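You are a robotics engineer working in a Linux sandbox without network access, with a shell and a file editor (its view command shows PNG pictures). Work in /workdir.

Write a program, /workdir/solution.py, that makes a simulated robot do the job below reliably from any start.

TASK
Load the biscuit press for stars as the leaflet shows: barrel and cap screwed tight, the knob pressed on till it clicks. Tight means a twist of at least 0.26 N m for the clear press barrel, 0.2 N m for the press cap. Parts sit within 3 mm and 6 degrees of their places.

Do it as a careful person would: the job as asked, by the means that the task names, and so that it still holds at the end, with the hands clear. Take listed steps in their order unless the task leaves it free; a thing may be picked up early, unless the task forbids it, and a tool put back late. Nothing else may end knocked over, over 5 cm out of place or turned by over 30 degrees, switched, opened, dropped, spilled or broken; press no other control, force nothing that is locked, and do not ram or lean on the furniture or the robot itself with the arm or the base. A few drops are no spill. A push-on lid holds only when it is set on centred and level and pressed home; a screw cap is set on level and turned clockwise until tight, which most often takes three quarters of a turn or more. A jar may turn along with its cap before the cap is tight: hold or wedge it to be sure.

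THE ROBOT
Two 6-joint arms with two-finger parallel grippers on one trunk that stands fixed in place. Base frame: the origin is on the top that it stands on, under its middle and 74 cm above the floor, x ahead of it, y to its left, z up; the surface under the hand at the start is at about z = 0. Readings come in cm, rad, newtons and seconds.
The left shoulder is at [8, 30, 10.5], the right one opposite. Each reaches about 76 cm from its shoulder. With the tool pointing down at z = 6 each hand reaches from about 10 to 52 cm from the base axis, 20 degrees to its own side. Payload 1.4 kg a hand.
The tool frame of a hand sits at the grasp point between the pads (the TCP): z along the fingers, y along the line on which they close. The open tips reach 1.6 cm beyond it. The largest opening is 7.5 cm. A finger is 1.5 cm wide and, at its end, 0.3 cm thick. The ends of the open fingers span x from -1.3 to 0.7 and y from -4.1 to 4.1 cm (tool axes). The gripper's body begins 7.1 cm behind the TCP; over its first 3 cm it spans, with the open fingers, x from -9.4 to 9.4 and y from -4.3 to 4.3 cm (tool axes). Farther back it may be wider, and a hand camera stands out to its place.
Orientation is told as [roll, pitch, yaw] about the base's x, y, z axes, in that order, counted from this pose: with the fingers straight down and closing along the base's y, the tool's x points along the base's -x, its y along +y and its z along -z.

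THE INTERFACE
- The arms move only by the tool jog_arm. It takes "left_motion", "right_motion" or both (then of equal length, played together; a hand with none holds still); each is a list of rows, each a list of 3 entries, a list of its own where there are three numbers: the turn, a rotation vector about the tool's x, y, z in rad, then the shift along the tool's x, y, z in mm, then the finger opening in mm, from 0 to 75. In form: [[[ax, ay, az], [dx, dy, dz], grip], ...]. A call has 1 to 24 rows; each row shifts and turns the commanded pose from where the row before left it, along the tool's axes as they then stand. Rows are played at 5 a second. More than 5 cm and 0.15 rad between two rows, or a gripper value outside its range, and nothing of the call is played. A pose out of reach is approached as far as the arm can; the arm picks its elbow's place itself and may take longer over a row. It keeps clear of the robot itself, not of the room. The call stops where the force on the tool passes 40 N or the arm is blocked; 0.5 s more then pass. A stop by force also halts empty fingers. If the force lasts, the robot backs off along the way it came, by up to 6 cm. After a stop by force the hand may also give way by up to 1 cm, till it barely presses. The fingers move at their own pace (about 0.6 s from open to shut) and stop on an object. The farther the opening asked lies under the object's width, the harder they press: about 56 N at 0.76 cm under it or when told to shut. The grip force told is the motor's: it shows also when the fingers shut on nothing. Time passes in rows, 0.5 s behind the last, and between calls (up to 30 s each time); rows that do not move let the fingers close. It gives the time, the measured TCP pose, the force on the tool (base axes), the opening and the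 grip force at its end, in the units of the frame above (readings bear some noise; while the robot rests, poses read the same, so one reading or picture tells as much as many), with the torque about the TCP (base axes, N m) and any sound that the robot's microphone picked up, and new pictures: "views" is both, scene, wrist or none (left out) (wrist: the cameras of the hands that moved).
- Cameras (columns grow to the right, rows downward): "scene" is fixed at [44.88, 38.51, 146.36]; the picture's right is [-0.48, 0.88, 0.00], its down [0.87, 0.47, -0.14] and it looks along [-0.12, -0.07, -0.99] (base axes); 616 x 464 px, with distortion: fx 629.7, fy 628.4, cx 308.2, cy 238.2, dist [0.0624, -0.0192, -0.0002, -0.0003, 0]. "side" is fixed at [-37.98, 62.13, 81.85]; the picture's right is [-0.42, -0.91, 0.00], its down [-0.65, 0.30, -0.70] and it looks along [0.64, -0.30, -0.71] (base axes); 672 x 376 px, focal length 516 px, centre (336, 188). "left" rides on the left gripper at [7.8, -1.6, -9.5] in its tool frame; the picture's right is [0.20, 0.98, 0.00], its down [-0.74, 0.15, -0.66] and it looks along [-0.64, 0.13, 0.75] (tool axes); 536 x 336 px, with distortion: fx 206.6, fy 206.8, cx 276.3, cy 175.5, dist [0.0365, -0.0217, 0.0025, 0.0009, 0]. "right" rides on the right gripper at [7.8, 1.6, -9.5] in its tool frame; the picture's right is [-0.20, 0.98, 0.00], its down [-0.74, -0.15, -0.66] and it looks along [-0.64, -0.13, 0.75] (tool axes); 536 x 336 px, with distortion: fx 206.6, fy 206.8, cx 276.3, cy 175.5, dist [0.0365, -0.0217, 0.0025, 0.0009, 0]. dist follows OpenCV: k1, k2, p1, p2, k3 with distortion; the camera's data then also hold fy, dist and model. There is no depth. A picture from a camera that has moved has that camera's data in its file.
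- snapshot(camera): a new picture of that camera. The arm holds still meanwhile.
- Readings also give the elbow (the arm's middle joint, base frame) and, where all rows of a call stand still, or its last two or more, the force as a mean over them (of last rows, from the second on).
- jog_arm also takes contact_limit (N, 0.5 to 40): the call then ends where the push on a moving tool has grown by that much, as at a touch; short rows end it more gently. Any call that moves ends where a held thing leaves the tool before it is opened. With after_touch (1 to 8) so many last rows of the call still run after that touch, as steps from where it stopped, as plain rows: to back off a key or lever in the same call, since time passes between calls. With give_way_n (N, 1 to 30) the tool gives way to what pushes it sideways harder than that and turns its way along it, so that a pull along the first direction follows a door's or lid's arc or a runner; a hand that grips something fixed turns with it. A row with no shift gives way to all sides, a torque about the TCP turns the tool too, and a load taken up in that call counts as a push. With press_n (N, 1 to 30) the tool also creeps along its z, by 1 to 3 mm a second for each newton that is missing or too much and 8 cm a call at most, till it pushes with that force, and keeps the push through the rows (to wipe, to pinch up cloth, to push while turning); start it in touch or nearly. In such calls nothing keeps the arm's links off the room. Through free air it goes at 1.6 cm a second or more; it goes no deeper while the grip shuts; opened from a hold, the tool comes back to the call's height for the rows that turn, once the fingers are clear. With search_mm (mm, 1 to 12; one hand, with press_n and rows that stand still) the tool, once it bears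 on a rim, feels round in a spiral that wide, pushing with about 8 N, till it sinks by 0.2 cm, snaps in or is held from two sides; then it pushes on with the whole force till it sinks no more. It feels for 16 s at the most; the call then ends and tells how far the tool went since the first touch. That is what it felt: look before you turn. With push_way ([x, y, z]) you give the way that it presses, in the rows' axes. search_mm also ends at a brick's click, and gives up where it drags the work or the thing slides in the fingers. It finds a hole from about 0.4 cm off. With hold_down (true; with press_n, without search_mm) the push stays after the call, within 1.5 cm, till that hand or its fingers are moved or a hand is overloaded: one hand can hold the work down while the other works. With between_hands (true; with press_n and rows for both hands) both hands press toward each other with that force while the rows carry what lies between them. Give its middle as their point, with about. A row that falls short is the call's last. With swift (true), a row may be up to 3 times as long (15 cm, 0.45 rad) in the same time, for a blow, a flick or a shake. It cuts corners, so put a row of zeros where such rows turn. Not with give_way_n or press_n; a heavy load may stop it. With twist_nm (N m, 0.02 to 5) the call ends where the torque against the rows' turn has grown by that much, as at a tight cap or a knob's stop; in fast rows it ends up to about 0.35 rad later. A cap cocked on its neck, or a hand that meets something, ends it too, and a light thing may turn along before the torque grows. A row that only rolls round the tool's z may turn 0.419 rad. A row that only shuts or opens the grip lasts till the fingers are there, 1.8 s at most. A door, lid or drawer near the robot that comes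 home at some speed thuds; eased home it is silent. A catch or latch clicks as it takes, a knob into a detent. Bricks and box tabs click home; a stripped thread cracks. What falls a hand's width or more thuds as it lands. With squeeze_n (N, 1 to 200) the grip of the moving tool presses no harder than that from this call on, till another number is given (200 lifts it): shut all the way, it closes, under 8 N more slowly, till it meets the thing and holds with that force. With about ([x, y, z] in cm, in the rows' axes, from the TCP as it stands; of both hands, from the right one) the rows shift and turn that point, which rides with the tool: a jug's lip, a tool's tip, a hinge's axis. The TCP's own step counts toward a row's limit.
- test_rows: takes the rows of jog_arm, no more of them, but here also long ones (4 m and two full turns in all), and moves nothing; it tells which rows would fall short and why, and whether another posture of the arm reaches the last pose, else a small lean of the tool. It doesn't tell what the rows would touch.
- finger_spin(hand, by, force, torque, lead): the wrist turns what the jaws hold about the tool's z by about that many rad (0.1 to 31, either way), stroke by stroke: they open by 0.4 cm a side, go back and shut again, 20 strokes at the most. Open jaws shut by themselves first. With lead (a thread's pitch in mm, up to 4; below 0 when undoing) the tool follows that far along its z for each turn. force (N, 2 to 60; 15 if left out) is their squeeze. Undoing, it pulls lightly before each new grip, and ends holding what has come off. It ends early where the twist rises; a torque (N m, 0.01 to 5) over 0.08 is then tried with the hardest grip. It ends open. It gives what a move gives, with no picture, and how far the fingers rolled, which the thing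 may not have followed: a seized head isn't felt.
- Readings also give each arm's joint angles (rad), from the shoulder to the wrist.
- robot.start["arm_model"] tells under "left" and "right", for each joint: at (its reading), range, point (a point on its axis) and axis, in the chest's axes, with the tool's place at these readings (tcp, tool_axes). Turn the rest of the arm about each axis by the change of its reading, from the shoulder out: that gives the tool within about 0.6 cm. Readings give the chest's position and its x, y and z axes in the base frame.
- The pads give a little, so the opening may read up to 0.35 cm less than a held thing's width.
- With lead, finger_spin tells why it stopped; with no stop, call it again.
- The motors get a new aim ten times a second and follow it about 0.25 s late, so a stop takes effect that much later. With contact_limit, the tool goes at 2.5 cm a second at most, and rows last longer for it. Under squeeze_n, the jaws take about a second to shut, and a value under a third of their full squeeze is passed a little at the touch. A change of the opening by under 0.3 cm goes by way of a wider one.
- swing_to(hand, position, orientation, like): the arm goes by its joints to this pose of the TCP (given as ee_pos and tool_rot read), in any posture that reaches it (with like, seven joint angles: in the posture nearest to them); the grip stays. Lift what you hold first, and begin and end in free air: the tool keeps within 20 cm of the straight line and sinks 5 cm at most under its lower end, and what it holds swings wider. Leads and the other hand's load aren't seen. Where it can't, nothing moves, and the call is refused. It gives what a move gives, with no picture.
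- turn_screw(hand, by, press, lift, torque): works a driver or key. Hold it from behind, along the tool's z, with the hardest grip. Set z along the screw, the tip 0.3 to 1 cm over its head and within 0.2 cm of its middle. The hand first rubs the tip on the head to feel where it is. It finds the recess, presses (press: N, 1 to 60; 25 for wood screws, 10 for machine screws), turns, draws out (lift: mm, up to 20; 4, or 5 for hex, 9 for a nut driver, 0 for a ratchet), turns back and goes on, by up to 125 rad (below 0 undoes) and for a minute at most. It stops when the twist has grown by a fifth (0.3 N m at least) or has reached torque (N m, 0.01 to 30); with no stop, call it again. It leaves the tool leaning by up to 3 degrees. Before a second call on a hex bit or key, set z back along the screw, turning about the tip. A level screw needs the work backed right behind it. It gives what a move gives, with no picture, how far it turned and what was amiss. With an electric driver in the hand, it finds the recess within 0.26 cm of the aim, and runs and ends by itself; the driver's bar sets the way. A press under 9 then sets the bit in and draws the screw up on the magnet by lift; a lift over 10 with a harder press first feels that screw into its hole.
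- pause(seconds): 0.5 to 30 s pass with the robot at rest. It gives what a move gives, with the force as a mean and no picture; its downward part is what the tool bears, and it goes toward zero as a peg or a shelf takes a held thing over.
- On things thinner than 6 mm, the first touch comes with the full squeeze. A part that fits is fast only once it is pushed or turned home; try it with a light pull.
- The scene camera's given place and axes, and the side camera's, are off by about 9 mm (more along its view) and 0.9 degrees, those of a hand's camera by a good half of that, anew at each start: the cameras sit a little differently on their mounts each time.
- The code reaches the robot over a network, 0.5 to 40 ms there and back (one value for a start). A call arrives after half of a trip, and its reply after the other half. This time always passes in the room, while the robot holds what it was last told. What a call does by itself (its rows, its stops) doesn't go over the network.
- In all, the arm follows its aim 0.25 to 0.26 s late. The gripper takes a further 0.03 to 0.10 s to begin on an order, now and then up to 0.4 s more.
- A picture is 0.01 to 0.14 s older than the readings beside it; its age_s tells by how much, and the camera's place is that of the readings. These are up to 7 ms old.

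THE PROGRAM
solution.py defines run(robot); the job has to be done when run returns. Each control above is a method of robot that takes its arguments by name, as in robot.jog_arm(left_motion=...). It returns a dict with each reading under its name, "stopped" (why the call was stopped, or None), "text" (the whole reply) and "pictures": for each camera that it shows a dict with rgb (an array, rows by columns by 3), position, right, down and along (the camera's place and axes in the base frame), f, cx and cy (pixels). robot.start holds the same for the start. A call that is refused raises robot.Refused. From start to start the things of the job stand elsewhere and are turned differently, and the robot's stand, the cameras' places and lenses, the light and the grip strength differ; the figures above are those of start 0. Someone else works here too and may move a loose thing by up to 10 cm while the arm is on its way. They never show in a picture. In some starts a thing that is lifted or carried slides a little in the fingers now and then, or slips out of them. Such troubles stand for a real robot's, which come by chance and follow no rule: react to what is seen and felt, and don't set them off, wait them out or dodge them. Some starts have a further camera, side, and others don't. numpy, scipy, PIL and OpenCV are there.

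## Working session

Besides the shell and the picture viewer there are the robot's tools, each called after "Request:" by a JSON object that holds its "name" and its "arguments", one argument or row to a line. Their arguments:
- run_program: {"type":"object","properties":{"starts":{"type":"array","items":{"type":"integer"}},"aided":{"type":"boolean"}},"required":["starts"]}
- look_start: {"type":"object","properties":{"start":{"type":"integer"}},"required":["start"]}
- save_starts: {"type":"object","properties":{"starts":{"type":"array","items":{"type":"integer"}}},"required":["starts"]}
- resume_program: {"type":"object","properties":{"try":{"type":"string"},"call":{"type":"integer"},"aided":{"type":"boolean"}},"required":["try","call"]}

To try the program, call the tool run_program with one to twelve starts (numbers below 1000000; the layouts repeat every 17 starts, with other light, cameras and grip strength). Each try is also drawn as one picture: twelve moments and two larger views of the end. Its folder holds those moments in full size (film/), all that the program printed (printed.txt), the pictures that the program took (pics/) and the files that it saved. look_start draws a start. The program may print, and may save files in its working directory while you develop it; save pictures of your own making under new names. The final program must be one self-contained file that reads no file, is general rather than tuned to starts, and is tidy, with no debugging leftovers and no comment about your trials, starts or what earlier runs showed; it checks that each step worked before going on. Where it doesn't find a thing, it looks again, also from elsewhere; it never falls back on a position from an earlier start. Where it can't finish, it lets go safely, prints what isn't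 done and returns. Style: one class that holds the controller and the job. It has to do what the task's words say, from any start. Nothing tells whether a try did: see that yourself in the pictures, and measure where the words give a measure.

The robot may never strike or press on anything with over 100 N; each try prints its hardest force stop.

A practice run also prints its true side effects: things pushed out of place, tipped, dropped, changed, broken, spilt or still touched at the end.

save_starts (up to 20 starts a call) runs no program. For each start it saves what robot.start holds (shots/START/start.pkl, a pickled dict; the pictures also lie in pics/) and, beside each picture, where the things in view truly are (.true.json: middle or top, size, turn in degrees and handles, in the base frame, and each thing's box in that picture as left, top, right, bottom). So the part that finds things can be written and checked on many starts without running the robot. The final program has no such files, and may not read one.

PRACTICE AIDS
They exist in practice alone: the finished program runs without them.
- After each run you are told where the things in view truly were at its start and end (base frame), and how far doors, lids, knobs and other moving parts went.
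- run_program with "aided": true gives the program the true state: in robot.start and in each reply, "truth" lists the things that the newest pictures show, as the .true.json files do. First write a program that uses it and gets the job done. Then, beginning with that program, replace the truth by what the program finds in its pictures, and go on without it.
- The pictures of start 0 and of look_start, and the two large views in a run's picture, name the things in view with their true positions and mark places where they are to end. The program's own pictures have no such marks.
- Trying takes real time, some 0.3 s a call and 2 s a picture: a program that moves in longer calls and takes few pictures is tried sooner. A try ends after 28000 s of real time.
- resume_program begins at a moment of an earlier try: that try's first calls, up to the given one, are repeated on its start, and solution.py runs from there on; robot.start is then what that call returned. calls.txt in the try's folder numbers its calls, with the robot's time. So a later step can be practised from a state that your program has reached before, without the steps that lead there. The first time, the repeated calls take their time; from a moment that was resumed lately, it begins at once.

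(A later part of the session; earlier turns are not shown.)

```bash
cd /workdir; ls; wc -l src/*.py tools/*.py; cat build.sh; cat src/a_head.py
```

```text
build.sh
exp1.py
exp2.py
exp3.py
exp4.py
exp5.py
exp6.py
exp7.py
exp8.py
out
pics
runs
shots
solution.py
src
start0
tools
   232 src/a_head.py
   290 src/b_vision.py
   220 src/c_motion.py
   327 src/d_skills.py
    78 src/e_job.py
    75 tools/ba.py
    27 tools/cam.py
    22 tools/cover.py
    56 tools/dev.py
    47 tools/errm.py
    50 tools/fake.py
    53 tools/fing.py
    85 tools/fit.py
    20 tools/fric.py
    50 tools/kin.py
     9 tools/lay.py
    34 tools/meet.py
    13 tools/mont.py
    29 tools/off1.py
    59 tools/pnp.py
    24 tools/see.py
     7 tools/sheet.py
    61 tools/shim.py
    24 tools/stiff.py
     9 tools/xs.py
  1901 total
#!/bin/bash
cd /workdir; cat src/[a-z]_*.py tools/shim.py $1 > solution.py; python3 -m pyflakes solution.py 2>/dev/null | head; python3 -c "import ast;ast.parse(open('solution.py').read())"
"""Load the biscuit press for stars with the left arm, guided by its hand camera.

Every part is a body of revolution. Its outline is matched in the hand camera's pictures, and one Kalman
filter estimates from those matches both where the parts are and how the arm's readings differ from its true
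pose. Lengths are in cm, angles in rad, poses are 4 x 4 matrices in the base frame.
"""
from types import SimpleNamespace as Record

import cv2
import numpy as np
from scipy.spatial.transform import Rotation

DEG = np.pi / 180
X, Y, Z = np.eye(3)
DOWN = np.diag([-1.0, 1.0, -1.0])           # tool axes with the fingers straight down
JOINTS = [0, 1, 3, 4, 5, 6]                 # the third of the seven listed joints is fixed
FRICTION = np.array([5, 7.5, 8, 5, 5, 5]) * 1e-3    # how far each joint trails its command
STIFFNESS = np.array([80, 80, 80, 10, 10, 10]) * 100     # N cm for each rad that a joint is held off its aim
LASH = np.array([1.6, 0, 0, 0, 1.4, 0]) * 1e-3      # and how far its link trails the joint

# Half sections (radius, height), outer side going up. A third entry marks a rounded corner.
DISC = [[(0, 0), (2.44, 0), (2.44, 0.38, 1), (0, 0.38)]]
PARTS = {
    'foot': ('red', [[(2.65, 0), (3.69, 0), (3.69, 0.47), (2.99, 0.47), (2.99, 3.2), (2.65, 3.2), (2.65, 1.6),
                      (1.87, 1.6), (1.87, 1.3), (2.65, 1.3)]]),
    'star disc': ('yellow', DISC),
    'ring': ('black', [[(2.14, 0, 1), (2.49, 0, 1), (2.49, 0.32, 1), (2.14, 0.32, 1)]]),
    'barrel': ('clear', [[(2.26, 0), (2.45, 0), (2.45, 0.7), (2.26, 0.7)], [(2.45, 0.8, 1), (2.45, 9.5, 1)],
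                         [(2.26, 9.6), (2.56, 9.6), (2.56, 11), (2.26, 11)]]),
    'dough': ('yellow', [[(0, 0), (1.82, 0, 1), (2.05, 0.3, 1), (2.05, 8.7, 1), (1.82, 9, 1), (0, 9)]]),
    'plunger': ('white', [[(0, 0), (2.13, 0), (2.13, 1.1), (0.49, 1.1, 1), (0.49, 9.78, 1), (0.4, 9.87), (0, 9.87)]]),
    'cap': ('red', [[(0.58, 0), (2.99, 0), (2.99, 1.7), (1.2, 1.7), (1.2, 2.75), (0.58, 2.75)]]),
    'sleeve': ('yellow', [[(0.6, 0), (1, 0), (1, 2.17), (0.6, 2.17)]]),
    'knob': ('black', [[(0, 0), (1.26, 0), (1.26, 1.98, 1), (1.97, 1.98, 1), (1.97, 2.82, 1), (1.8, 3.07, 1),
                        (1.1, 3.3, 1), (0, 3.4)]]),
    'ribbon disc': ('green', DISC),
    'clover disc': ('blue', DISC),
}

# One finger, with y counted from its inner face: the edges that the camera sees, and its bulk.
FINGER_EDGES = [((0.68, 2.2, -4.76), (0.68, 0.76, -1.33), 16), ((0.67, 0.71, -1.13), (0.66, 0.28, 1.33), 10),
                ((0.65, 0.25, 1.49), (0.53, 0.04, 1.57), 3), ((-1.44, 0.02, 0.47), (-3.8, 0.16, -2.13), 12)]
FINGER_BULK = [(0.7, 0, 1.6), (0.7, 0.3, 1.6), (-0.9, 0, 1.4), (0.7, 2.4, -5.2), (0.7, 2.6, -7.4), (0.7, 0, -7.4),
               (-4.8, 0, -3), (-6, 2.4, -5.2)]

# The filter's state: errors of the arm and of the camera's mount, then six numbers for each part.
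OFFSET, PLAY, SAG, STAND, WRIST, MOUNT = (slice(a, b) for a, b in
                                          ((0, 6), (6, 12), (12, 18), (18, 24), (24, 30), (30, 36)))
ARM_SPREAD = np.r_[np.array([0.8, 1, 1, 3, 2, 2]) * DEG, [0.1 * DEG] * 6, 0, [0.4 * DEG] * 3, 0, 0,
                   2, 2, 1, 0.5 * DEG, 1 * DEG, 0, [0.2] * 3, [0.5 * DEG] * 3, [0.55] * 3, [0.5 * DEG] * 3]
SEEN = 0.25                                 # the least evidence that counts as seeing a part

# Spheres (x, y, z, radius) that cover a finger, and the rest of the hand with its camera.
FINGER_SPHERES = np.array([(x, size, z, size) for z, far, size in
                           ((1.4, -0.9, 0.18), (0.5, -1.5, 0.24), (-0.8, -2.6, 0.35), (-2.3, -4, 0.6), (-4, -5.5, 1),
                            (-5.8, -7, 1.3)) for x in np.linspace(0.7 - size, far + size, 3)])
HAND_SPHERES = np.array([(x, y, -8.6, 1.6) for x in (-0.6, -3.1, -5.6, -8) for y in (-4.6, -2.3, 0, 2.3, 4.6)] +
                        [(-4.4, 0, -12, 3.6), (-4.4, 0, -16.5, 4), (8.2, -0.8, -10, 3), (5, -0.8, -12.5, 1.3),
                         (2, -0.8, -14, 1.3)])

# How each part is gripped: the height of the pads on it, its width there, the squeeze and the tool's best tilts.
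PAD = np.array([-0.2, 0, 0.6])
TIPS = np.array([[-0.9, 0, 1.6], [0.7, 0, 1.6]])
GRIPS = {'foot': (2.4, 5.95, 30, (10, 20, 30)), 'star disc': (0.85, 4.85, 25, (0, 8, 16)),
         'ring': (0.85, 4.9, 25, (0, 8, 16)), 'barrel': (9.9, 5.1, 60, (16, 20, 24)),
         'dough': (8.6, 4.05, 20, (18, 22, 26, 30)), 'plunger': (8.8, 0.95, 30, (18, 22, 26, 30)),
         'cap': (1.5, 5.95, 60, (18, 21, 24)), 'sleeve': (1.7, 1.95, 30, (18, 21, 24, 27)),
         'knob': (2.6, 3.9, 60, (18, 22, 26, 30))}
STEEP = tuple(range(35, 76, 5))             # tilts for what stands far off or lies on its side
# Where each part belongs: the height of its lower end over the foot's.
SEATS = {'star disc': 1.6, 'ring': 2.0, 'barrel': 2.4, 'dough': 2.0, 'plunger': 11.0, 'cap': 12.0, 'sleeve': 14.75,
         'knob': 19.4}
TIGHT = {'barrel': 0.26, 'cap': 0.2}        # N m
# Where the left hand holds the press for the right one, and the right arm's way up between wall and leaflet.
MEETING = (30, 17.3, 21.5, -19 * DEG, -19 * DEG, 0)
RISING = [(-0.115, 0.45, 1.28, 1.43, 1.57, 0), (-0.14, -0.25, 1.35, 1.35, 1.57, 0), (0, -0.2, 1.55, 0.2, 1.55, -0.45)]
HEADINGS = np.arange(-180, 180, 10) * DEG
# Where the hand looks from: distance and bearing from the arm's base, outward tilt and roll.
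SURVEY = [(32, 0, 7, 0), (40, -8, 14, -30), (44, -20, 14, -30), (44, -12, 14, 30), (32, -3, 7, 80), (24, -20, 7, -20),
          (16, -15, 7, 30), (16, -40, 7, -30), (20, -58, 7, 60), (16, -75, 7, 50)]
STANDING = np.array([1, 1, 0.02, 0, 0, 0])  # the ways in which a standing part can be off


class Failed(Exception):
    """A step did not work."""


def norm(v):
    return np.linalg.norm(v, axis=-1)


def unit(v):
    return v / (norm(v)[..., None] + 1e-12)


def turn(vector):
    """Rotation matrices of rotation vectors."""
    vector = np.asarray(vector, float)
    k = np.cross(np.eye(3), vector[..., None, :])
    angle = norm(vector)[..., None, None] / np.pi
    return np.eye(3) + np.sinc(angle) * k + np.sinc(angle / 2) ** 2 / 2 * k @ k


def pose(position=(0, 0, 0), axes=np.eye(3)):
    out = np.zeros(np.broadcast_shapes(np.shape(position)[:-1], np.shape(axes)[:-2]) + (4, 4))
    out[..., :3, :3], out[..., :3, 3], out[..., 3, 3] = axes, position, 1
    return out


def nudge(six):
    """The pose of a shift and a rotation vector."""
    return pose(six[..., :3], turn(six[..., 3:]))


def change(a, b):
    """The shift and rotation vector from pose a to pose b, in their common frame."""
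    r = b[..., :3, :3] @ np.swapaxes(a[..., :3, :3], -1, -2)
    spin = Rotation.from_matrix(r.reshape(-1, 3, 3)).as_rotvec().reshape(r.shape[:-1])
    return np.concatenate([b[..., :3, 3] - a[..., :3, 3], spin], -1)


def apply(frame, points):
    """Points (n x 3) of a frame, or of each of a stack of frames, in the frame's parent."""
    return points @ np.swapaxes(frame[..., :3, :3], -1, -2) + frame[..., None, :3, 3]


def revolve(radius, height, angle):
    return np.stack(np.broadcast_arrays(radius * np.cos(angle), radius * np.sin(angle), height), -1)


def sample(image, pixels):
    """Values of an image at rows of sub-pixel places."""
    flat = pixels.reshape(-1, pixels.shape[-2], 2).astype(np.float32)
    blocks = [cv2.remap(image, flat[i:i + 30000], None, cv2.INTER_LINEAR, borderMode=cv2.BORDER_REPLICATE)
              for i in range(0, len(flat), 30000)]
    return np.concatenate(blocks).reshape(*pixels.shape[:-1], -1)


inverse = np.linalg.inv


class BiscuitPress:
    """The controller of the left arm and the job that it does."""

    def __init__(self, robot, side='left'):
        self.robot, self.side = robot, side
        start = robot.start
        model, chest = start['arm_model'][side], np.array(start['chest position'])
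        self.home = np.array(model['at'])[JOINTS]
        self.limits = np.array(model['range'])[JOINTS]
        self.pivots = np.array(model['point'])[JOINTS] + chest
        self.axes = unit(np.array(model['axis'])[JOINTS])
        self.home_tool = pose(model['tcp'] + chest, Rotation.from_matrix(np.transpose(model['tool_axes'])).as_matrix())
        self.base = self.pivots[0] * [1, 1, 0]

        self.parts = {name: self.make_part(name, slot) for slot, name in enumerate(PARTS)}
        spread = np.r_[ARM_SPREAD, np.zeros(6 * len(PARTS))]
        self.state, self.covariance = np.zeros(len(spread)), np.diag(spread ** 2)
        self.joints = np.array(start[side + '_joint angles'])[JOINTS]
        self.lash = np.zeros(6)
        self.read(start)
        self.aim, self.bias, self.opening, self.push = self.joints, np.zeros(6), 7.5, 0
        # At the start the fingertips are where they are read, give or take little.
        tools = self.tool(self.joints, 1e-5 * np.eye(len(spread) + 1, len(spread), -1))
        rates = (tools[1:, :3, 3] - tools[0, :3, 3]) / 1e-5
        self.covariance = self.fuse(rates @ rates.T / 0.2 ** 2, self.state, self.state)[1]

        lens = start['pictures'][side]
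        self.focal, self.centre = np.array([lens['f'], lens.get('fy', lens['f'])]), np.array([lens['cx'], lens['cy']])
        self.distortion = lens.get('dist', [0] * 5)
        axes = Rotation.from_matrix(np.transpose([lens['right'], lens['down'], lens['along']])).as_matrix()
        self.mount = inverse(self.reading(self.joints)) @ pose(lens['position'], axes)
        self.views = []
        self.held = None
        self.leaflet = self.rest = None
        self.surveying = True
        self.other = type(self)(robot, 'right') if side == 'left' else None

    # ------------------------------------------------------------------ the arm's geometry

    def links(self, joints):
        """How far each link has moved from its place in the arm model."""
        spin = turn(self.axes * (joints - self.home)[..., None])
        steps = pose(self.pivots - (spin @ self.pivots[..., None])[..., 0], spin)
        for j in range(1, 6):
            steps[..., j, :, :] = steps[..., j - 1, :, :] @ steps[..., j, :, :]
        return steps

    def reading(self, joints):
        """The tool's pose as the robot reads it at these joint angles."""
        return self.links(joints)[..., 5, :, :] @ self.home_tool

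    def skeleton(self, joints):
        """A point on each joint's axis, and the axes."""
        links = self.links(joints)
        return apply(links, self.pivots[:, None])[..., 0, :], (links[..., :3, :3] @ self.axes[..., None])[..., 0]

    def tool(self, joints=None, state=None):
        """The tool's true pose at these joint readings."""
        joints = self.joints if joints is None else joints
        state = self.state if state is None else state
        points, axes = self.skeleton(joints)
        weight = apply(self.reading(joints), np.array([[-4.4, 0, -12]]))
        load = (np.cross(weight - points, -Z) * axes).sum(-1) / 20 - [0, 1.3, 1, 0, 0, 0]
        bent = joints + state[..., OFFSET] + state[..., PLAY] + state[..., SAG] * load
        stand = pose(self.base) @ nudge(state[..., STAND]) @ pose(-self.base)
        return stand @ self.reading(bent) @ nudge(state[..., WRIST])

    def camera(self, joints, state=None):
        state = self.state if state is None else state
        return self.tool(joints, state) @ self.mount @ nudge(state[..., MOUNT])

    def solve(self, goal, guess=None):
        """Joint readings that put the tool truly at the goals, and how far they stay from the joints' ends."""
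        if guess is None:
            wrist = apply(goal, np.array([[-4.4, 0, -16.0]]))[..., 0, :] - self.base
            guess = np.zeros(goal.shape[:-2] + (6,)) + [0, 0.1, 1.5, 1.2, np.pi / 2, 0]
            guess[..., 0] = -np.arctan2(wrist[..., 1], wrist[..., 0])
            guess[..., 5] = (change(self.reading(guess), goal)[..., 3:] * self.axes[5]).sum(-1)
        joints, scale = np.zeros(goal.shape[:-2] + (6,)) + guess, np.array([0.05, 0.05, 0.05, 1, 1, 1])
        for _ in range(20):
            tool, (points, axes) = self.tool(joints), self.skeleton(joints)
            miss = change(tool, goal) * scale
            if np.abs(miss).max() < 1e-4:
                break
            rates = np.concatenate([np.cross(axes, tool[..., None, :3, 3] - points), axes], -1) * scale
            step = np.linalg.solve(rates @ np.swapaxes(rates, -1, -2) + 1e-4 * np.eye(6), rates @ miss[..., None])[..., 0]
            joints = joints + step / np.maximum(1, np.abs(step).max(-1, keepdims=True) / 0.5)
        joints = (joints + np.pi) % (2 * np.pi) - np.pi
        room = np.minimum(joints - self.limits[:, 0], self.limits[:, 1] - joints).min(-1)
        return joints, np.where(np.abs(miss).max(-1) < 2e-3, room, -1.0)
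```

```bash
cd /workdir; cat src/b_vision.py
```

```text
    # ------------------------------------------------------------------ the parts

    @staticmethod
    def make_part(name, slot):
        """Sample a part's section: its rims, its sides, its skin and a map of where it is solid."""
        colour, sections = PARTS[name]
        radius, height = (max(corner[k] for section in sections for corner in section) for k in (0, 1))
        solid = np.zeros((int(height * 50) + 10, int(radius * 50) + 10), np.uint8)
        rims, sides, skin, drums = [], [], [], []
        for section in sections:
            corners = np.array([corner[:2] for corner in section], float)
            along = np.roll(corners, -1, 0) - corners
            normals = unit(along)[:, ::-1] * [1, -1]
            filled = np.where(corners[:, :1] == 0, corners - [0.1, 0], corners)
            cv2.fillPoly(solid, [np.int32(np.round((filled * 50 + 4) * 16))], 1, shift=4)
            for i, corner in enumerate(corners):
                count = max(20, int(corner[0] * 28)) if corner[0] else 0
                rims += [(*corner, (k + 0.5) * 2 * np.pi / count, *normals[i - 1], *normals[i], len(section[i]) == 2)
                         for k in range(count)]
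                if along[i, 1] > 0 and corner[0] > 0:
                    drums.append((max(corner[0], corner[0] + along[i, 0]), corner[1], corner[1] + along[i, 1]))
                count = int(norm(along[i]) / 0.22)
                for k in range(count):
                    r, z = corner + along[i] * (k + 0.5) / count
                    if r and len(section) + i > 2:
                        sides.append((r, z, *normals[i]))
                        skin += [(r, z, (len(skin) + j) * 2.4, *normals[i]) for j in range(int(r * 6))]
        skin = np.array(skin)[np.linspace(0, len(skin) - 1, 120).astype(int)]
        first = len(ARM_SPREAD) + 6 * slot
        return Record(name=name, colour=colour, radius=radius, height=height, rims=np.array(rims).T,
                      sides=np.array(sides).T, skin=skin.T, solid=cv2.erode(solid, np.ones((3, 3))) > 0,
                      drums=drums, slot=slice(first, first + 6), rest=None, parent=None, misses=0)

    def known(self):
        return [part for part in self.parts.values() if part.rest is not None]

    def where(self, part, joints=None, state=None):
        """A part's pose: z along its axis, the origin in the middle of its lower end."""
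        state = self.state if state is None else state
        return self.frame_of(part.parent, joints, state) @ nudge(state[..., part.slot]) @ part.rest

    def frame_of(self, parent, joints=None, state=None):
        if parent == 'hand':
            return self.tool(joints, state)
        return self.where(self.parts[parent], joints, state) if parent else np.eye(4)

    def assume(self, part, local, spread, parent=None, pivot=None):
        """Take a part to be at a pose in its parent's frame, give or take a shift and a turn about the pivot."""
        pivot = local[:3, 3] if pivot is None else np.array(pivot, float)
        part.parent, part.rest, part.misses = parent, pose(-pivot) @ local, 0
        self.state[part.slot] = [*pivot, 0, 0, 0]
        self.covariance[part.slot] = self.covariance[:, part.slot] = 0
        self.doubt(part, spread)

    def doubt(self, part, spread):
        self.covariance[part.slot, part.slot] += np.diag(np.square(spread))

    @staticmethod
    def blocks(part, points, eye):
        """Whether the part lies on the way from each point to the eye, all in the part's frame."""
        ways, middle, size = unit(eye - points), Z * part.height / 2, np.hypot(part.radius, part.height / 2)
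        nearest = ((middle - points) * ways).sum(1)
        close = (norm(points + nearest[:, None] * ways - middle) < size) & (nearest > -size)
        steps = np.maximum(nearest[close, None] - size, 0.07) + np.arange(0, 2 * size, 0.1)
        trail = points[close, None] + steps[..., None] * ways[close, None]
        cells = np.int32(np.stack([trail[..., 2], np.hypot(trail[..., 0], trail[..., 1])], -1) * 50 + 4.5)
        cells = np.clip(cells, 0, np.array(part.solid.shape) - 1)
        close[close] = part.solid[cells[..., 0], cells[..., 1]].any(1)
        return close

    def outline(self, part, eye):
        """Points on the part's edges, their directions, and points on its skin, as seen from the eye."""
        out, bearing = np.hypot(eye[0], eye[1]), np.arctan2(eye[1], eye[0])

        def faces(r, z, angle, nr, nz):
            return nr * (out * np.cos(angle) - r) + nz * (eye[2] - z) > 0

        r, z, angle = part.rims[:3]
        before, after = faces(r, z, angle, *part.rims[3:5]), faces(r, z, angle, *part.rims[5:7])
        shown = (before != after) | (before & (part.rims[7] > 0))
        points = [revolve(r, z, bearing + angle)[shown]]
        along = [revolve(1, 0, bearing + angle + np.pi / 2)[shown]]
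        r, z, nr, nz = part.sides
        cosine = (nr * r + nz * (z - eye[2])) / (nr * out + 1e-9)
        shown = np.abs(cosine) < 1
        for side in (1, -1):
            angle = bearing + side * np.arccos(cosine[shown])
            points.append(revolve(r[shown], z[shown], angle))
            along.append(revolve(-nz[shown], nr[shown], angle))
        r, z, angle = part.skin[:3]
        skin = revolve(r, z, bearing + angle)[faces(*part.skin)]
        points, along = np.vstack(points), np.vstack(along)
        shown = ~self.blocks(part, points, eye)
        return points[shown], along[shown], skin[~self.blocks(part, skin, eye)]

    # ------------------------------------------------------------------ pictures

    def project(self, points):
        """Pixels of points in the camera's frame."""
        flat = points[..., :2] / np.maximum(points[..., 2:], 0.1)
        r2 = np.minimum(flat[..., :1] ** 2 + flat[..., 1:] ** 2, 3)
        k1, k2, p1, p2, k3 = self.distortion
        gain = 1 + r2 * (k1 + r2 * (k2 + r2 * k3)) + 2 * np.clip(flat @ [p2, p1], -1, 1)[..., None]
        return (flat * gain + r2 * [p2, p1]) * self.focal + self.centre

    def develop(self, picture):
        """Prepare a picture of the hand camera: its colours, and the direction of its edges, sharp and blurred."""
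        image = cv2.GaussianBlur(picture['rgb'].astype(np.float32), (0, 0), 0.7)
        dx, dy = (cv2.Sobel(image, -1, k, 1 - k, scale=0.125) for k in (1, 0))
        xx, xy, yy = (dx * dx).sum(2), (dx * dy).sum(2), (dy * dy).sum(2)
        grain = np.dstack([xx - yy, 2 * xy]) / (xx + yy + 40)[..., None]
        view = Record(joints=self.joints, width=self.width, image=image, grain=grain,
                      soft=cv2.GaussianBlur(grain, (0, 0), 2) * 1.5)
        self.mask_hand(view)
        return view

    def mask_hand(self, view):
        """Mark the pixels that the hand leaves free."""
        free = np.zeros(view.image.shape[:2], np.uint8)
        free[2:, 2:-2] = 1
        seen = inverse(self.mount @ nudge(self.state[MOUNT]))
        for side in (1, -1):
            corners = self.project(apply(seen, (np.array(FINGER_BULK) + Y * view.width / 2) * [1, side, 1]))
            cv2.fillConvexPoly(free, cv2.convexHull(np.int32(np.round(corners))), 0)
        free[int(self.project(apply(seen, np.array([[0.7, 0, -5.6]])))[0, 1]):] = 0
        view.free = cv2.erode(free, np.ones((5, 5))) > 0

    @staticmethod
    def unmasked(view, pixels):
        cells = np.int32(np.clip(pixels + 0.5, 0, np.array(view.free.shape[::-1]) - 1))
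        return view.free[cells[..., 1], cells[..., 0]]

    def sight(self, part, seen, view, others=()):
        """What a view should show of a part whose pose in the camera's frame is `seen`, in that frame."""
        points, along, skin = self.outline(part, inverse(seen)[:3, 3])
        stride = max(1, int(norm(seen[:3, 3]) / 18), len(points) // 200)
        points, along, skin = apply(seen, points[::stride]), along[::stride] @ seen[:3, :3].T, apply(seen, skin)
        both = np.vstack([points, skin])
        shown = self.unmasked(view, self.project(both))
        for other, placed in others:
            if other is not part and shown.any():
                back = inverse(placed)
                shown[shown] = ~self.blocks(other, apply(back, both[shown]), back[:3, 3])
        shown, skin = shown[:len(points)], skin[shown[len(points):]]
        return Record(points=points[shown], normals=self.normals(points[shown], along[shown]), skin=skin,
                      share=shown.mean() if len(shown) else 0, middle=apply(seen, Z[None] * part.height / 2)[0])

    def normals(self, points, along):
        return unit(self.project(points + 0.01 * along) - self.project(points))[:, ::-1] * [1, -1]

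    def finger_sight(self, view, seen):
        """The same for the fingers, given the tool's pose in the camera's frame."""
        points = np.vstack([np.linspace(a, b, count) for a, b, count in FINGER_EDGES]) + Y * view.width / 2
        along = np.vstack([[np.subtract(b, a)] * count for a, b, count in FINGER_EDGES])
        points = apply(seen, np.vstack([points, points * [1, -1, 1]]))
        along = np.vstack([along, along * [1, -1, 1]]) @ seen[:3, :3].T
        return Record(points=points, normals=self.normals(points, along), skin=points[:0], share=1, middle=seen[:3, 3])

    @staticmethod
    def coloured(values, colour):
        """How well pixel values fit a colour, from 0 to 1."""
        r, g, b = np.moveaxis(values + 8, -1, 0)
        margin = {'red': lambda: (r - np.maximum(g, b)) / r - 0.15,
                  'yellow': lambda: np.minimum((g - b) / r - 0.06, np.minimum(g / r - 0.55, 1.08 - g / r)),
                  'green': lambda: np.minimum((g - r) / g - 0.12, (g - b) / g - 0.03),
                  'blue': lambda: np.minimum((b - r) / b - 0.18, (b - g) / b - 0.05),
                  'black': lambda: (150 - np.maximum(r, b)) / 400,
                  'white': lambda: np.minimum(np.minimum(r, b) / 255 - 0.5, 0.3 - np.abs(r - b) / r),
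                  'clear': lambda: np.minimum(g / 255 - 0.15, 0.4 - np.abs(r - b) / r)}[colour]()
        return np.clip(margin / 0.08, 0, 1)

    def evidence(self, view, sight, colour, moves, soft=False):
        """How well a view bears out a sight, from 0 to 1, for each of some small moves about its middle."""
        def pixels(points, most):
            points = points[::1 + len(points) // most]
            return self.project(points + moves[:, None, :3] + np.cross(moves[:, None, 3:], points - sight.middle))

        nx, ny = sight.normals[::1 + len(sight.points) // 70].T
        grain = sample(view.soft if soft else view.grain, pixels(sight.points, 70))
        score = np.maximum((grain[..., 0] * (nx * nx - ny * ny) + grain[..., 1] * 2 * nx * ny).mean(1), 0)
        if len(sight.skin) > 3:
            score = score * self.coloured(sample(view.image, pixels(sight.skin, 24)), colour).mean(1)
        return score

    def lock_on(self, view, sight, colour, covariance):
        """The likeliest move of a sight within its uncertainty, and the evidence for it."""
        values, vectors = np.linalg.eigh(covariance)
        root = vectors * np.sqrt(np.maximum(values, 0))
        shift = self.project(sight.points + root.T[:, None, :3] + np.cross(root.T[:, None, 3:], sight.points - sight.middle))
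        blur = np.sqrt((norm(shift - self.project(sight.points)) ** 2).mean(1)) + 1e-6
        random, best, reach = np.random.default_rng(0), np.zeros((1, 6)), 1.5 * blur.max()
        while True:
            count = int(np.clip(30 * reach ** 2, 60, 2000))
            tries = best[np.arange(count) % len(best)] + random.normal(size=(count, 6)) * np.minimum(1.5, reach / blur)
            tries = np.vstack([best, tries])
            score = self.evidence(view, sight, colour, tries @ root.T, soft=reach > 2.5)
            order = np.argsort(0.006 * (tries ** 2).sum(1) - score)
            if reach < 0.7:
                return root @ tries[order[0]], score[order[0]]
            best, reach = tries[order[:5]], min(reach / 2, 3)

    @staticmethod
    def find_edges(view, pixels, normals, reach):
        """Along each normal: how far off the likeliest edge is, and its contrast (above 0 if it brightens)."""
        steps = np.arange(-reach - 0.75, reach + 0.8, 0.25)
        lines = pixels[:, None] + steps[:, None] * normals[:, None]
        profile = sum(sample(view.image, lines + k * normals[:, None, ::-1] * [1, -1]) for k in (-1, 0, 1)) / 3
        slope = profile[:, 4:] - profile[:, :-4]
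        contrast, steps = norm(slope), steps[2:-2]
        peaks = (contrast[:, 1:-1] >= contrast[:, :-2]) & (contrast[:, 1:-1] > contrast[:, 2:])
        merit = peaks * np.sqrt(contrast[:, 1:-1]) * np.exp(-(steps[1:-1] / reach) ** 2)
        row, at = np.arange(len(pixels)), merit.argmax(1) + 1
        a, b, c = contrast[row, at - 1], contrast[row, at], contrast[row, at + 1]
        offset = steps[at] + 0.125 * (a - c) / np.minimum(a - 2 * b + c, -1e-3)
        found = merit.max(1) > 0
        return offset * found, b * np.sign(slope[row, at].sum(1)) * found

    # ------------------------------------------------------------------ the filter

    def predict(self, view, state, names):
        """For the named parts and the fingers: their sights, and how these move with the state."""
        states = state + 1e-5 * np.eye(len(state) + 1, len(state), -1)
        tool = self.tool(view.joints, states)
        back = inverse(tool @ self.mount @ nudge(states[:, MOUNT]))
        seen = {part.name: back @ self.where(part, view.joints, states) for part in self.known()}
        others = [(self.parts[name], poses[0]) for name, poses in seen.items()]
        seen['fingers'], sights = back @ tool, {}
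        for name in names:
            poses = seen[name]
            sight = (self.finger_sight(view, poses[0]) if name == 'fingers' else
                     self.sight(self.parts[name], poses[0], view, others))
            if len(sight.points) >= 8:
                poses = poses @ pose(apply(inverse(poses[0]), sight.middle[None])[0])
                sight.rates = change(poses[0], poses[1:]).T / 1e-5
                sights[name] = sight
        return sights

    def measure(self, view, sights, reach, moves=None):
        """The information matrix and vector that the edges near some sights give about a change of the state."""
        matrix, vector = np.zeros_like(self.covariance), np.zeros_like(self.state)
        for name, sight in sights.items():
            move = moves[name] if moves else np.zeros(6)
            arms = sight.points - sight.middle
            points = sight.points + move[:3] + np.cross(move[3:], arms)
            pixels = self.project(points)
            offset, contrast = self.find_edges(view, pixels, sight.normals, reach)
            pull = np.stack([((self.project(points + 1e-3 * e) - pixels) * sight.normals).sum(1) for e in (X, Y, Z)], 1) / 1e-3
            rows = np.c_[pull, np.cross(arms, pull), np.sign(contrast)]     # the last column: bright sides bloom
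            weight = contrast ** 2 / (contrast ** 2 + 150) / (1 + (offset / (0.4 * reach)) ** 2) / 0.7 ** 2
            weight *= min(1, 120 / (weight.sum() + 1e-9))
            h, g = rows.T @ (rows * weight[:, None]), rows.T @ (weight * (offset + rows[:, :6] @ move))
            bloom = h[:6, 6] / (h[6, 6] + 1 / 0.25 ** 2)
            matrix += sight.rates.T @ (h[:6, :6] - np.outer(bloom, h[6, :6])) @ sight.rates
            vector += sight.rates.T @ (g[:6] - bloom * g[6])
        return matrix, vector

    def fuse(self, matrix, vector, around):
        """The state and covariance after a measurement that was taken around another state."""
        covariance = np.linalg.solve(np.eye(len(around)) + self.covariance @ matrix, self.covariance)
        covariance = (covariance + covariance.T) / 2
        return self.state + covariance @ (vector + matrix @ (around - self.state)), covariance

    def drift(self, moved):
        """The play in the joints changes as they move."""
        keep = np.ones(len(self.state))
        keep[PLAY] = np.exp(-np.abs(moved) / 0.03 - norm(moved) / 0.5)
        self.state[PLAY] -= self.lash
        self.state, self.covariance = self.state * keep, self.covariance * np.outer(keep, keep)
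        self.covariance[PLAY, PLAY] += np.diag((1 - keep[PLAY] ** 2) * ARM_SPREAD[PLAY] ** 2)
        self.lash = np.clip(self.lash - moved, -LASH, LASH)
        self.state[PLAY] += self.lash

    def track(self, view, fingers=False):
        """Match the known parts in a view and update the filter. Notes the evidence for each in the view."""
        names = [part.name for part in self.known()] + ['fingers'] * fingers
        sights, moves, view.shown = self.predict(view, self.state, names), {}, {}
        for name, sight in sights.items():
            colour = PARTS[name][0] if name in PARTS else None
            move, score = self.lock_on(view, sight, colour, sight.rates @ self.covariance @ sight.rates.T)
            view.shown[name] = Record(score=score, share=sight.share, distance=norm(sight.middle))
            if score > SEEN and sight.share > 0.2:
                moves[name] = move
        view.matched = list(moves)
        state, sights = self.state, {name: sights[name] for name in moves}
        for reach in (2.5, 2, 1.5):
            state, covariance = self.fuse(*self.measure(view, sights, reach, moves), state)
            sights, moves = self.predict(view, state, view.matched) if reach > 1.5 else None, None
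        self.state, self.covariance = state, covariance
        self.mask_hand(view)
```

```bash
cd /workdir; cat src/c_motion.py
```

```text
    # ------------------------------------------------------------------ moving

    def read(self, reply):
        joints = np.array(reply[self.side + '_joint angles'])[JOINTS]
        self.drift(joints - self.joints)
        self.joints, self.reply = joints, reply
        self.width = min(reply[self.side + '_grip_width'], 7.5)

    def strain(self, joints):
        """How far the joints' aim has to lie beyond them for the pads to push straight down."""
        pivots, axes = self.skeleton(joints)
        return np.cross(axes, apply(self.tool(joints), PAD[None]) - pivots) @ -Z * self.push / STIFFNESS

    def rows(self, path, pace):
        """The rows that lead through some joint angles with the joints' friction allowed for, and their last aim."""
        path = np.vstack([self.joints, np.reshape(path, (-1, 6))])
        lag, aims = np.clip(self.aim - self.bias - self.joints, -FRICTION, FRICTION), [self.aim]
        for before, joints in zip(path, path[1:]):
            lag = np.clip(lag + 8 * (joints - before), -FRICTION, FRICTION)
            aim = joints + lag + self.bias + self.strain(joints)
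            aims.append(np.clip(aim, self.limits[:, 0] + 0.004, self.limits[:, 1] - 0.004))
        dense = np.linspace(aims[:-1], aims[1:], 20, endpoint=False, axis=1).reshape(-1, 6)
        dense = np.vstack([dense, aims[-1]])
        poses = self.reading(dense)
        steps = change(poses[:-1], poses[1:])
        progress = np.r_[0, np.cumsum(np.maximum(norm(steps[:, :3]) / pace, norm(steps[:, 3:]) / 0.135) + 1e-9)]
        marks = np.linspace(0, progress[-1], int(progress[-1]) + 2)
        poses = self.reading(np.stack([np.interp(marks, progress, column) for column in dense.T], 1))
        steps = change(np.eye(4), inverse(poses[:-1]) @ poses[1:])
        return [[step[3:].tolist(), (step[:3] * 10).tolist(), 10 * self.opening] for step in steps], aims[-1]

    def play(self, path=(), pace=3.5, look=False, **options):
        """Move through some joint angles, or only the fingers. Returns why the arm did not get there, if it didn't."""
        still = [[[0, 0, 0], [0, 0, 0], 10 * self.opening]]
        rows, aim = self.rows(path, pace) if len(path) else (still, self.aim)
        rows += still * look
        for first in range(0, len(rows), 24):
            views = {'views': 'wrist'} if look and first + 24 >= len(rows) else {}
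            self.read(self.robot.jog_arm(**{self.side + '_motion': rows[first:first + 24]}, **views, **options))
            trouble = self.reply['stopped'] or ('out of reach' if 'out of reach' in self.reply['text'] else None)
            if trouble:
                break
        self.aim = aim
        if trouble:
            self.aim, self.bias = self.joints, np.zeros(6)
        if self.held and self.width < self.held.width - 0.5:
            raise Failed(f'the {self.held.name} slipped out of the fingers')
        if look:
            self.look(None if trouble else self.reply)
        return trouble

    def look(self, reply=None):
        """Take in a picture of the hand camera."""
        reply = reply or self.robot.snapshot(camera=self.side)
        view = self.develop(reply['pictures'][self.side])
        if self.held:
            self.doubt(self.held, [0.02, 0.005, 0.02, 0.1 * DEG, 0.3 * DEG, 0.1 * DEG])
        bearing = max(norm(np.array(self.reply[self.side + '_ft_force'])) - 4, 0)     # a push bends the arm
        self.covariance[PLAY, PLAY] += np.eye(6) * (0.1 * DEG * bearing) ** 2
        self.track(view, fingers=self.surveying)
        self.views = self.views[-15:] + [view]
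        return view

    def fingers(self, opening, **options):
        self.opening = float(np.clip(opening, 0, 7.5))
        return self.play(**options)

    def reach(self, goal, about=None):
        """Joint angles for poses of the tool, tilted outward about a point as far as the joints' ends demand."""
        about = goal[..., :3, 3] if about is None else about
        across = unit(np.cross(goal[..., :3, 3] - self.base, Z))
        tilts = np.r_[0:8:1, 8:20:2, 20:50:4].reshape(-1, *[1] * across.ndim) * DEG
        joints, room = self.solve(pose(about, turn(across * tilts)) @ pose(-about) @ goal)
        first = (room > 0.015).argmax(0)
        return np.take_along_axis(joints, first[None, ..., None], 0)[0], room.max(0) > 0.015

    def glide(self, goal, pace=1.0, **options):
        """Move the tool straight to a pose."""
        start = self.tool()
        way = change(start, goal)
        steps = way * np.linspace(0, 1, 2 + int(max(norm(way[:3]) / 0.8, norm(way[3:]) / 0.1)))[1:, None]
        path, possible = self.reach(pose(start[:3, 3] + steps[:, :3], turn(steps[:, 3:]) @ start[:3, :3]))
        if not possible.all():
            raise Failed('a place is out of reach')
        return self.play(path, pace, **options)

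    def trim(self, point, place):
        """The turns of the base, the shoulder and the wrist's pitch that take a point of the tool to a place."""
        at, (pivots, axes), turns = apply(self.tool(), point[None])[0], self.skeleton(self.joints), np.zeros(6)
        turns[[0, 1, 3]] = np.linalg.solve(np.cross(axes, at - pivots)[[0, 1, 3]].T, place - at)
        return turns

    def shift(self, turns, **options):
        """Turn the joints a little, making up for what a load keeps them short of their aim."""
        excess = self.aim - self.bias - self.joints
        self.bias = self.bias + excess - np.clip(excess, -FRICTION, FRICTION)
        return self.play([self.joints + turns], **options)

    def settle(self, point, place, fine=0.0017, height=True):
        """Creep till a point of the tool is at a place, or would get there by the shoulder alone.

        Every joint that moves adds its own stick and slip, so only those move that have to."""
        for count in range(7):
            turns = self.trim(point, place)
            turns *= np.abs(turns) > [fine, 3 * fine if height else np.inf, 0, fine, 0, 0]
            if not turns.any():
                break
            self.shift(0.85 * turns)
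        return count == 0

    # ------------------------------------------------------------------ keeping clear

    def spheres(self, joints, opening, load=None):
        """Spheres that cover the fingers, the hand, a load (points in the tool's frame) and the arm."""
        finger = FINGER_SPHERES + [0, opening / 2, 0, 0]
        load = np.zeros((0, 3)) if load is None else load
        hand = np.vstack([finger, finger * [1, -1, 1, 1], np.c_[load, np.full(len(load), 0.05)], HAND_SPHERES])
        points, axes = self.skeleton(joints)
        arm = [points[..., j, :] + share * (points[..., j + 1, :] - points[..., j, :])
               for j, shares in ((1, (0.4, 0.6, 0.8)), (2, (0, 0.2, 0.4, 0.6, 0.8)), (3, (0, 1))) for share in shares]
        arm = np.stack(arm + [points[..., 4, :] + 3.5 * axes[..., 4, :]], -2)
        return np.concatenate([apply(self.tool(joints), hand[:, :3]), arm], -2), np.r_[hand[:, 3], [3.8] * arm.shape[-2]]

    @staticmethod
    def to_drum(points, radius, low, high):
        """Distance from points to an upright cylinder on the z axis."""
        out = np.maximum(np.hypot(points[..., 0], points[..., 1]) - radius, 0)
        return np.hypot(out, np.maximum(np.maximum(low - points[..., 2], points[..., 2] - high), 0))

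    def to_part(self, part, points, placed=None):
        points = apply(inverse(self.where(part) if placed is None else placed), points)
        return np.min([self.to_drum(points, *drum) for drum in part.drums], 0)

    def to_room(self, points):
        """Distance from points to the trunk, the space behind it, the leaflet and the disc rest."""
        def to_box(frame, low, high):
            local = apply(inverse(frame), points)
            return norm(np.maximum(np.maximum(low - local, local - high), 0))

        gaps = [self.to_drum(points, 6, 0, 9), self.to_drum(points, 3, 0, 150),
                to_box(np.eye(4), np.array([-99, -99, 0]), np.array([-14, 12, 15]))]
        if self.leaflet is not None:
            gaps.append(to_box(self.leaflet, np.array([-21, -30, 0]), np.array([21, 0, 32.6])))
        if self.rest is not None:
            gaps += [to_box(self.rest, np.array([-14.5, -3, 0]), np.array([14.5, 3, 0.7])),
                     to_box(self.rest, np.array([-14.5, -1.2, 0]), np.array([14.5, 1.2, 1.8]))]
        return np.min(gaps, 0)

    def clearance(self, joints, opening=None, load=None, skip=(), straddled=None):
        """The least gap between the arm with its load and everything else, at each set of joint angles."""
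        centres, radii = self.spheres(joints, self.opening if opening is None else opening, load)
        fingers, loaded = 2 * len(FINGER_SPHERES), 2 * len(FINGER_SPHERES) + (0 if load is None else len(load))
        hand = slice(0, loaded + len(HAND_SPHERES))
        gaps = np.minimum(self.to_room(centres), centres[..., 2] + 3 * (np.arange(len(radii)) < loaded) * (straddled is not None))
        shoulder, elbow = np.moveaxis(self.skeleton(joints)[0][..., None, 1:3, :], -2, 0)
        upper, own = unit(elbow - shoulder), centres[..., hand, :] - shoulder
        along = np.clip((own * upper).sum(-1), 0, 26)[..., None]
        gaps[..., hand] = np.min([gaps[..., hand], norm(own - along * upper) - 4,
                                  self.to_drum(centres[..., hand, :] - self.base, 5, 0, 14)], 0)
        for part in self.known():
            if part is not self.held and part.name not in skip and part.parent != getattr(self.held, 'name', ''):
                first = fingers if straddled and part in self.members(straddled) else 0
                gaps[..., first:] = np.minimum(gaps[..., first:], self.to_part(part, centres[..., first:, :]))
        return np.minimum((gaps - radii).min(-1), 4)

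    def members(self, part):
        return [other for other in self.known() if other is part or other.parent == part.name]

    def hull(self, part):
        """Points that cover a part and all that is mounted on it."""
        return np.vstack([apply(self.where(member), revolve(radius, z, np.arange(8) * np.pi / 4))
                          for member in self.members(part) for radius, low, high in member.drums
                          for z in np.linspace(low, high, 1 + int((high - low + 1.5) / 2))])

    def load(self):
        return apply(inverse(self.tool()), self.hull(self.held)) if self.held else None

    def grasped(self):
        """The held part's pose in the tool's frame."""
        return inverse(self.tool()) @ self.where(self.held)

    def column(self, joints):
        """Joint angles that raise the tool straight from a pose, and the heights that they reach."""
        start = self.tool(joints)
        rises = np.arange(0, max(2, 33 - start[2, 3]), 1.5)
        path, possible = self.reach(pose(rises[:, None] * Z) @ start)
        path[0], possible[0] = joints, True
        count = np.cumprod(possible).sum()
        return path[:count], start[2, 3] + rises[:count]

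    def route(self, goal, straddled=None):
        """A clear path to some joint angles: up, across and down, no higher than need be."""
        load = self.load()
        (up, up_heights), (down, down_heights) = self.column(self.joints), self.column(goal)
        gaps = [self.clearance(path, load=load, straddled=straddled) for path in (up, down)]
        gaps = [np.minimum.accumulate(np.where(gap > min(gap[0] - 0.15, 1.2), 4, gap)) for gap in gaps]
        best, widest = None, 0.3
        for height in np.arange(3, 34, 3):
            i, j = (max(np.searchsorted(heights, height) - 1, 0) for heights in (up_heights, down_heights))
            bends = [[]] + [[np.r_[share * up[i, 0] + (1 - share) * down[j, 0], 0.2, 1.2, 0.8, np.pi / 2,
                                   (up[i, 5] + down[j, 5]) / 2]] for share in (0.5, 0.9, 0.1) if height > 30]
            for bend in bends:
                ends = np.array([up[i], *bend, down[j]])
                across = np.linspace(ends[:-1], ends[1:], 4 + int(np.abs(np.diff(ends, axis=0)).max() / 0.05), axis=1).reshape(-1, 6)
                gap = min(self.clearance(across, load=load).min(), gaps[0][i], gaps[1][j])
                if gap > widest:
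                    best, widest = np.vstack([up[1:i + 1], across[1:], down[:j][::-1]]), gap
                if gap > 1.8:
                    return best
        if best is None:
            raise Failed('no clear way for the arm')
        return best

    def travel(self, goal, look=True, straddled=None):
        """Go to some joint angles by a clear path."""
        self.bias = np.clip(self.bias, -0.01, 0.01)
        trouble = self.play(self.route(goal, straddled), 3 if self.held else 4.5, look)
        if trouble and np.abs(self.joints - goal).max() > 0.08:
            raise Failed(f'the arm was held up ({trouble})')
```

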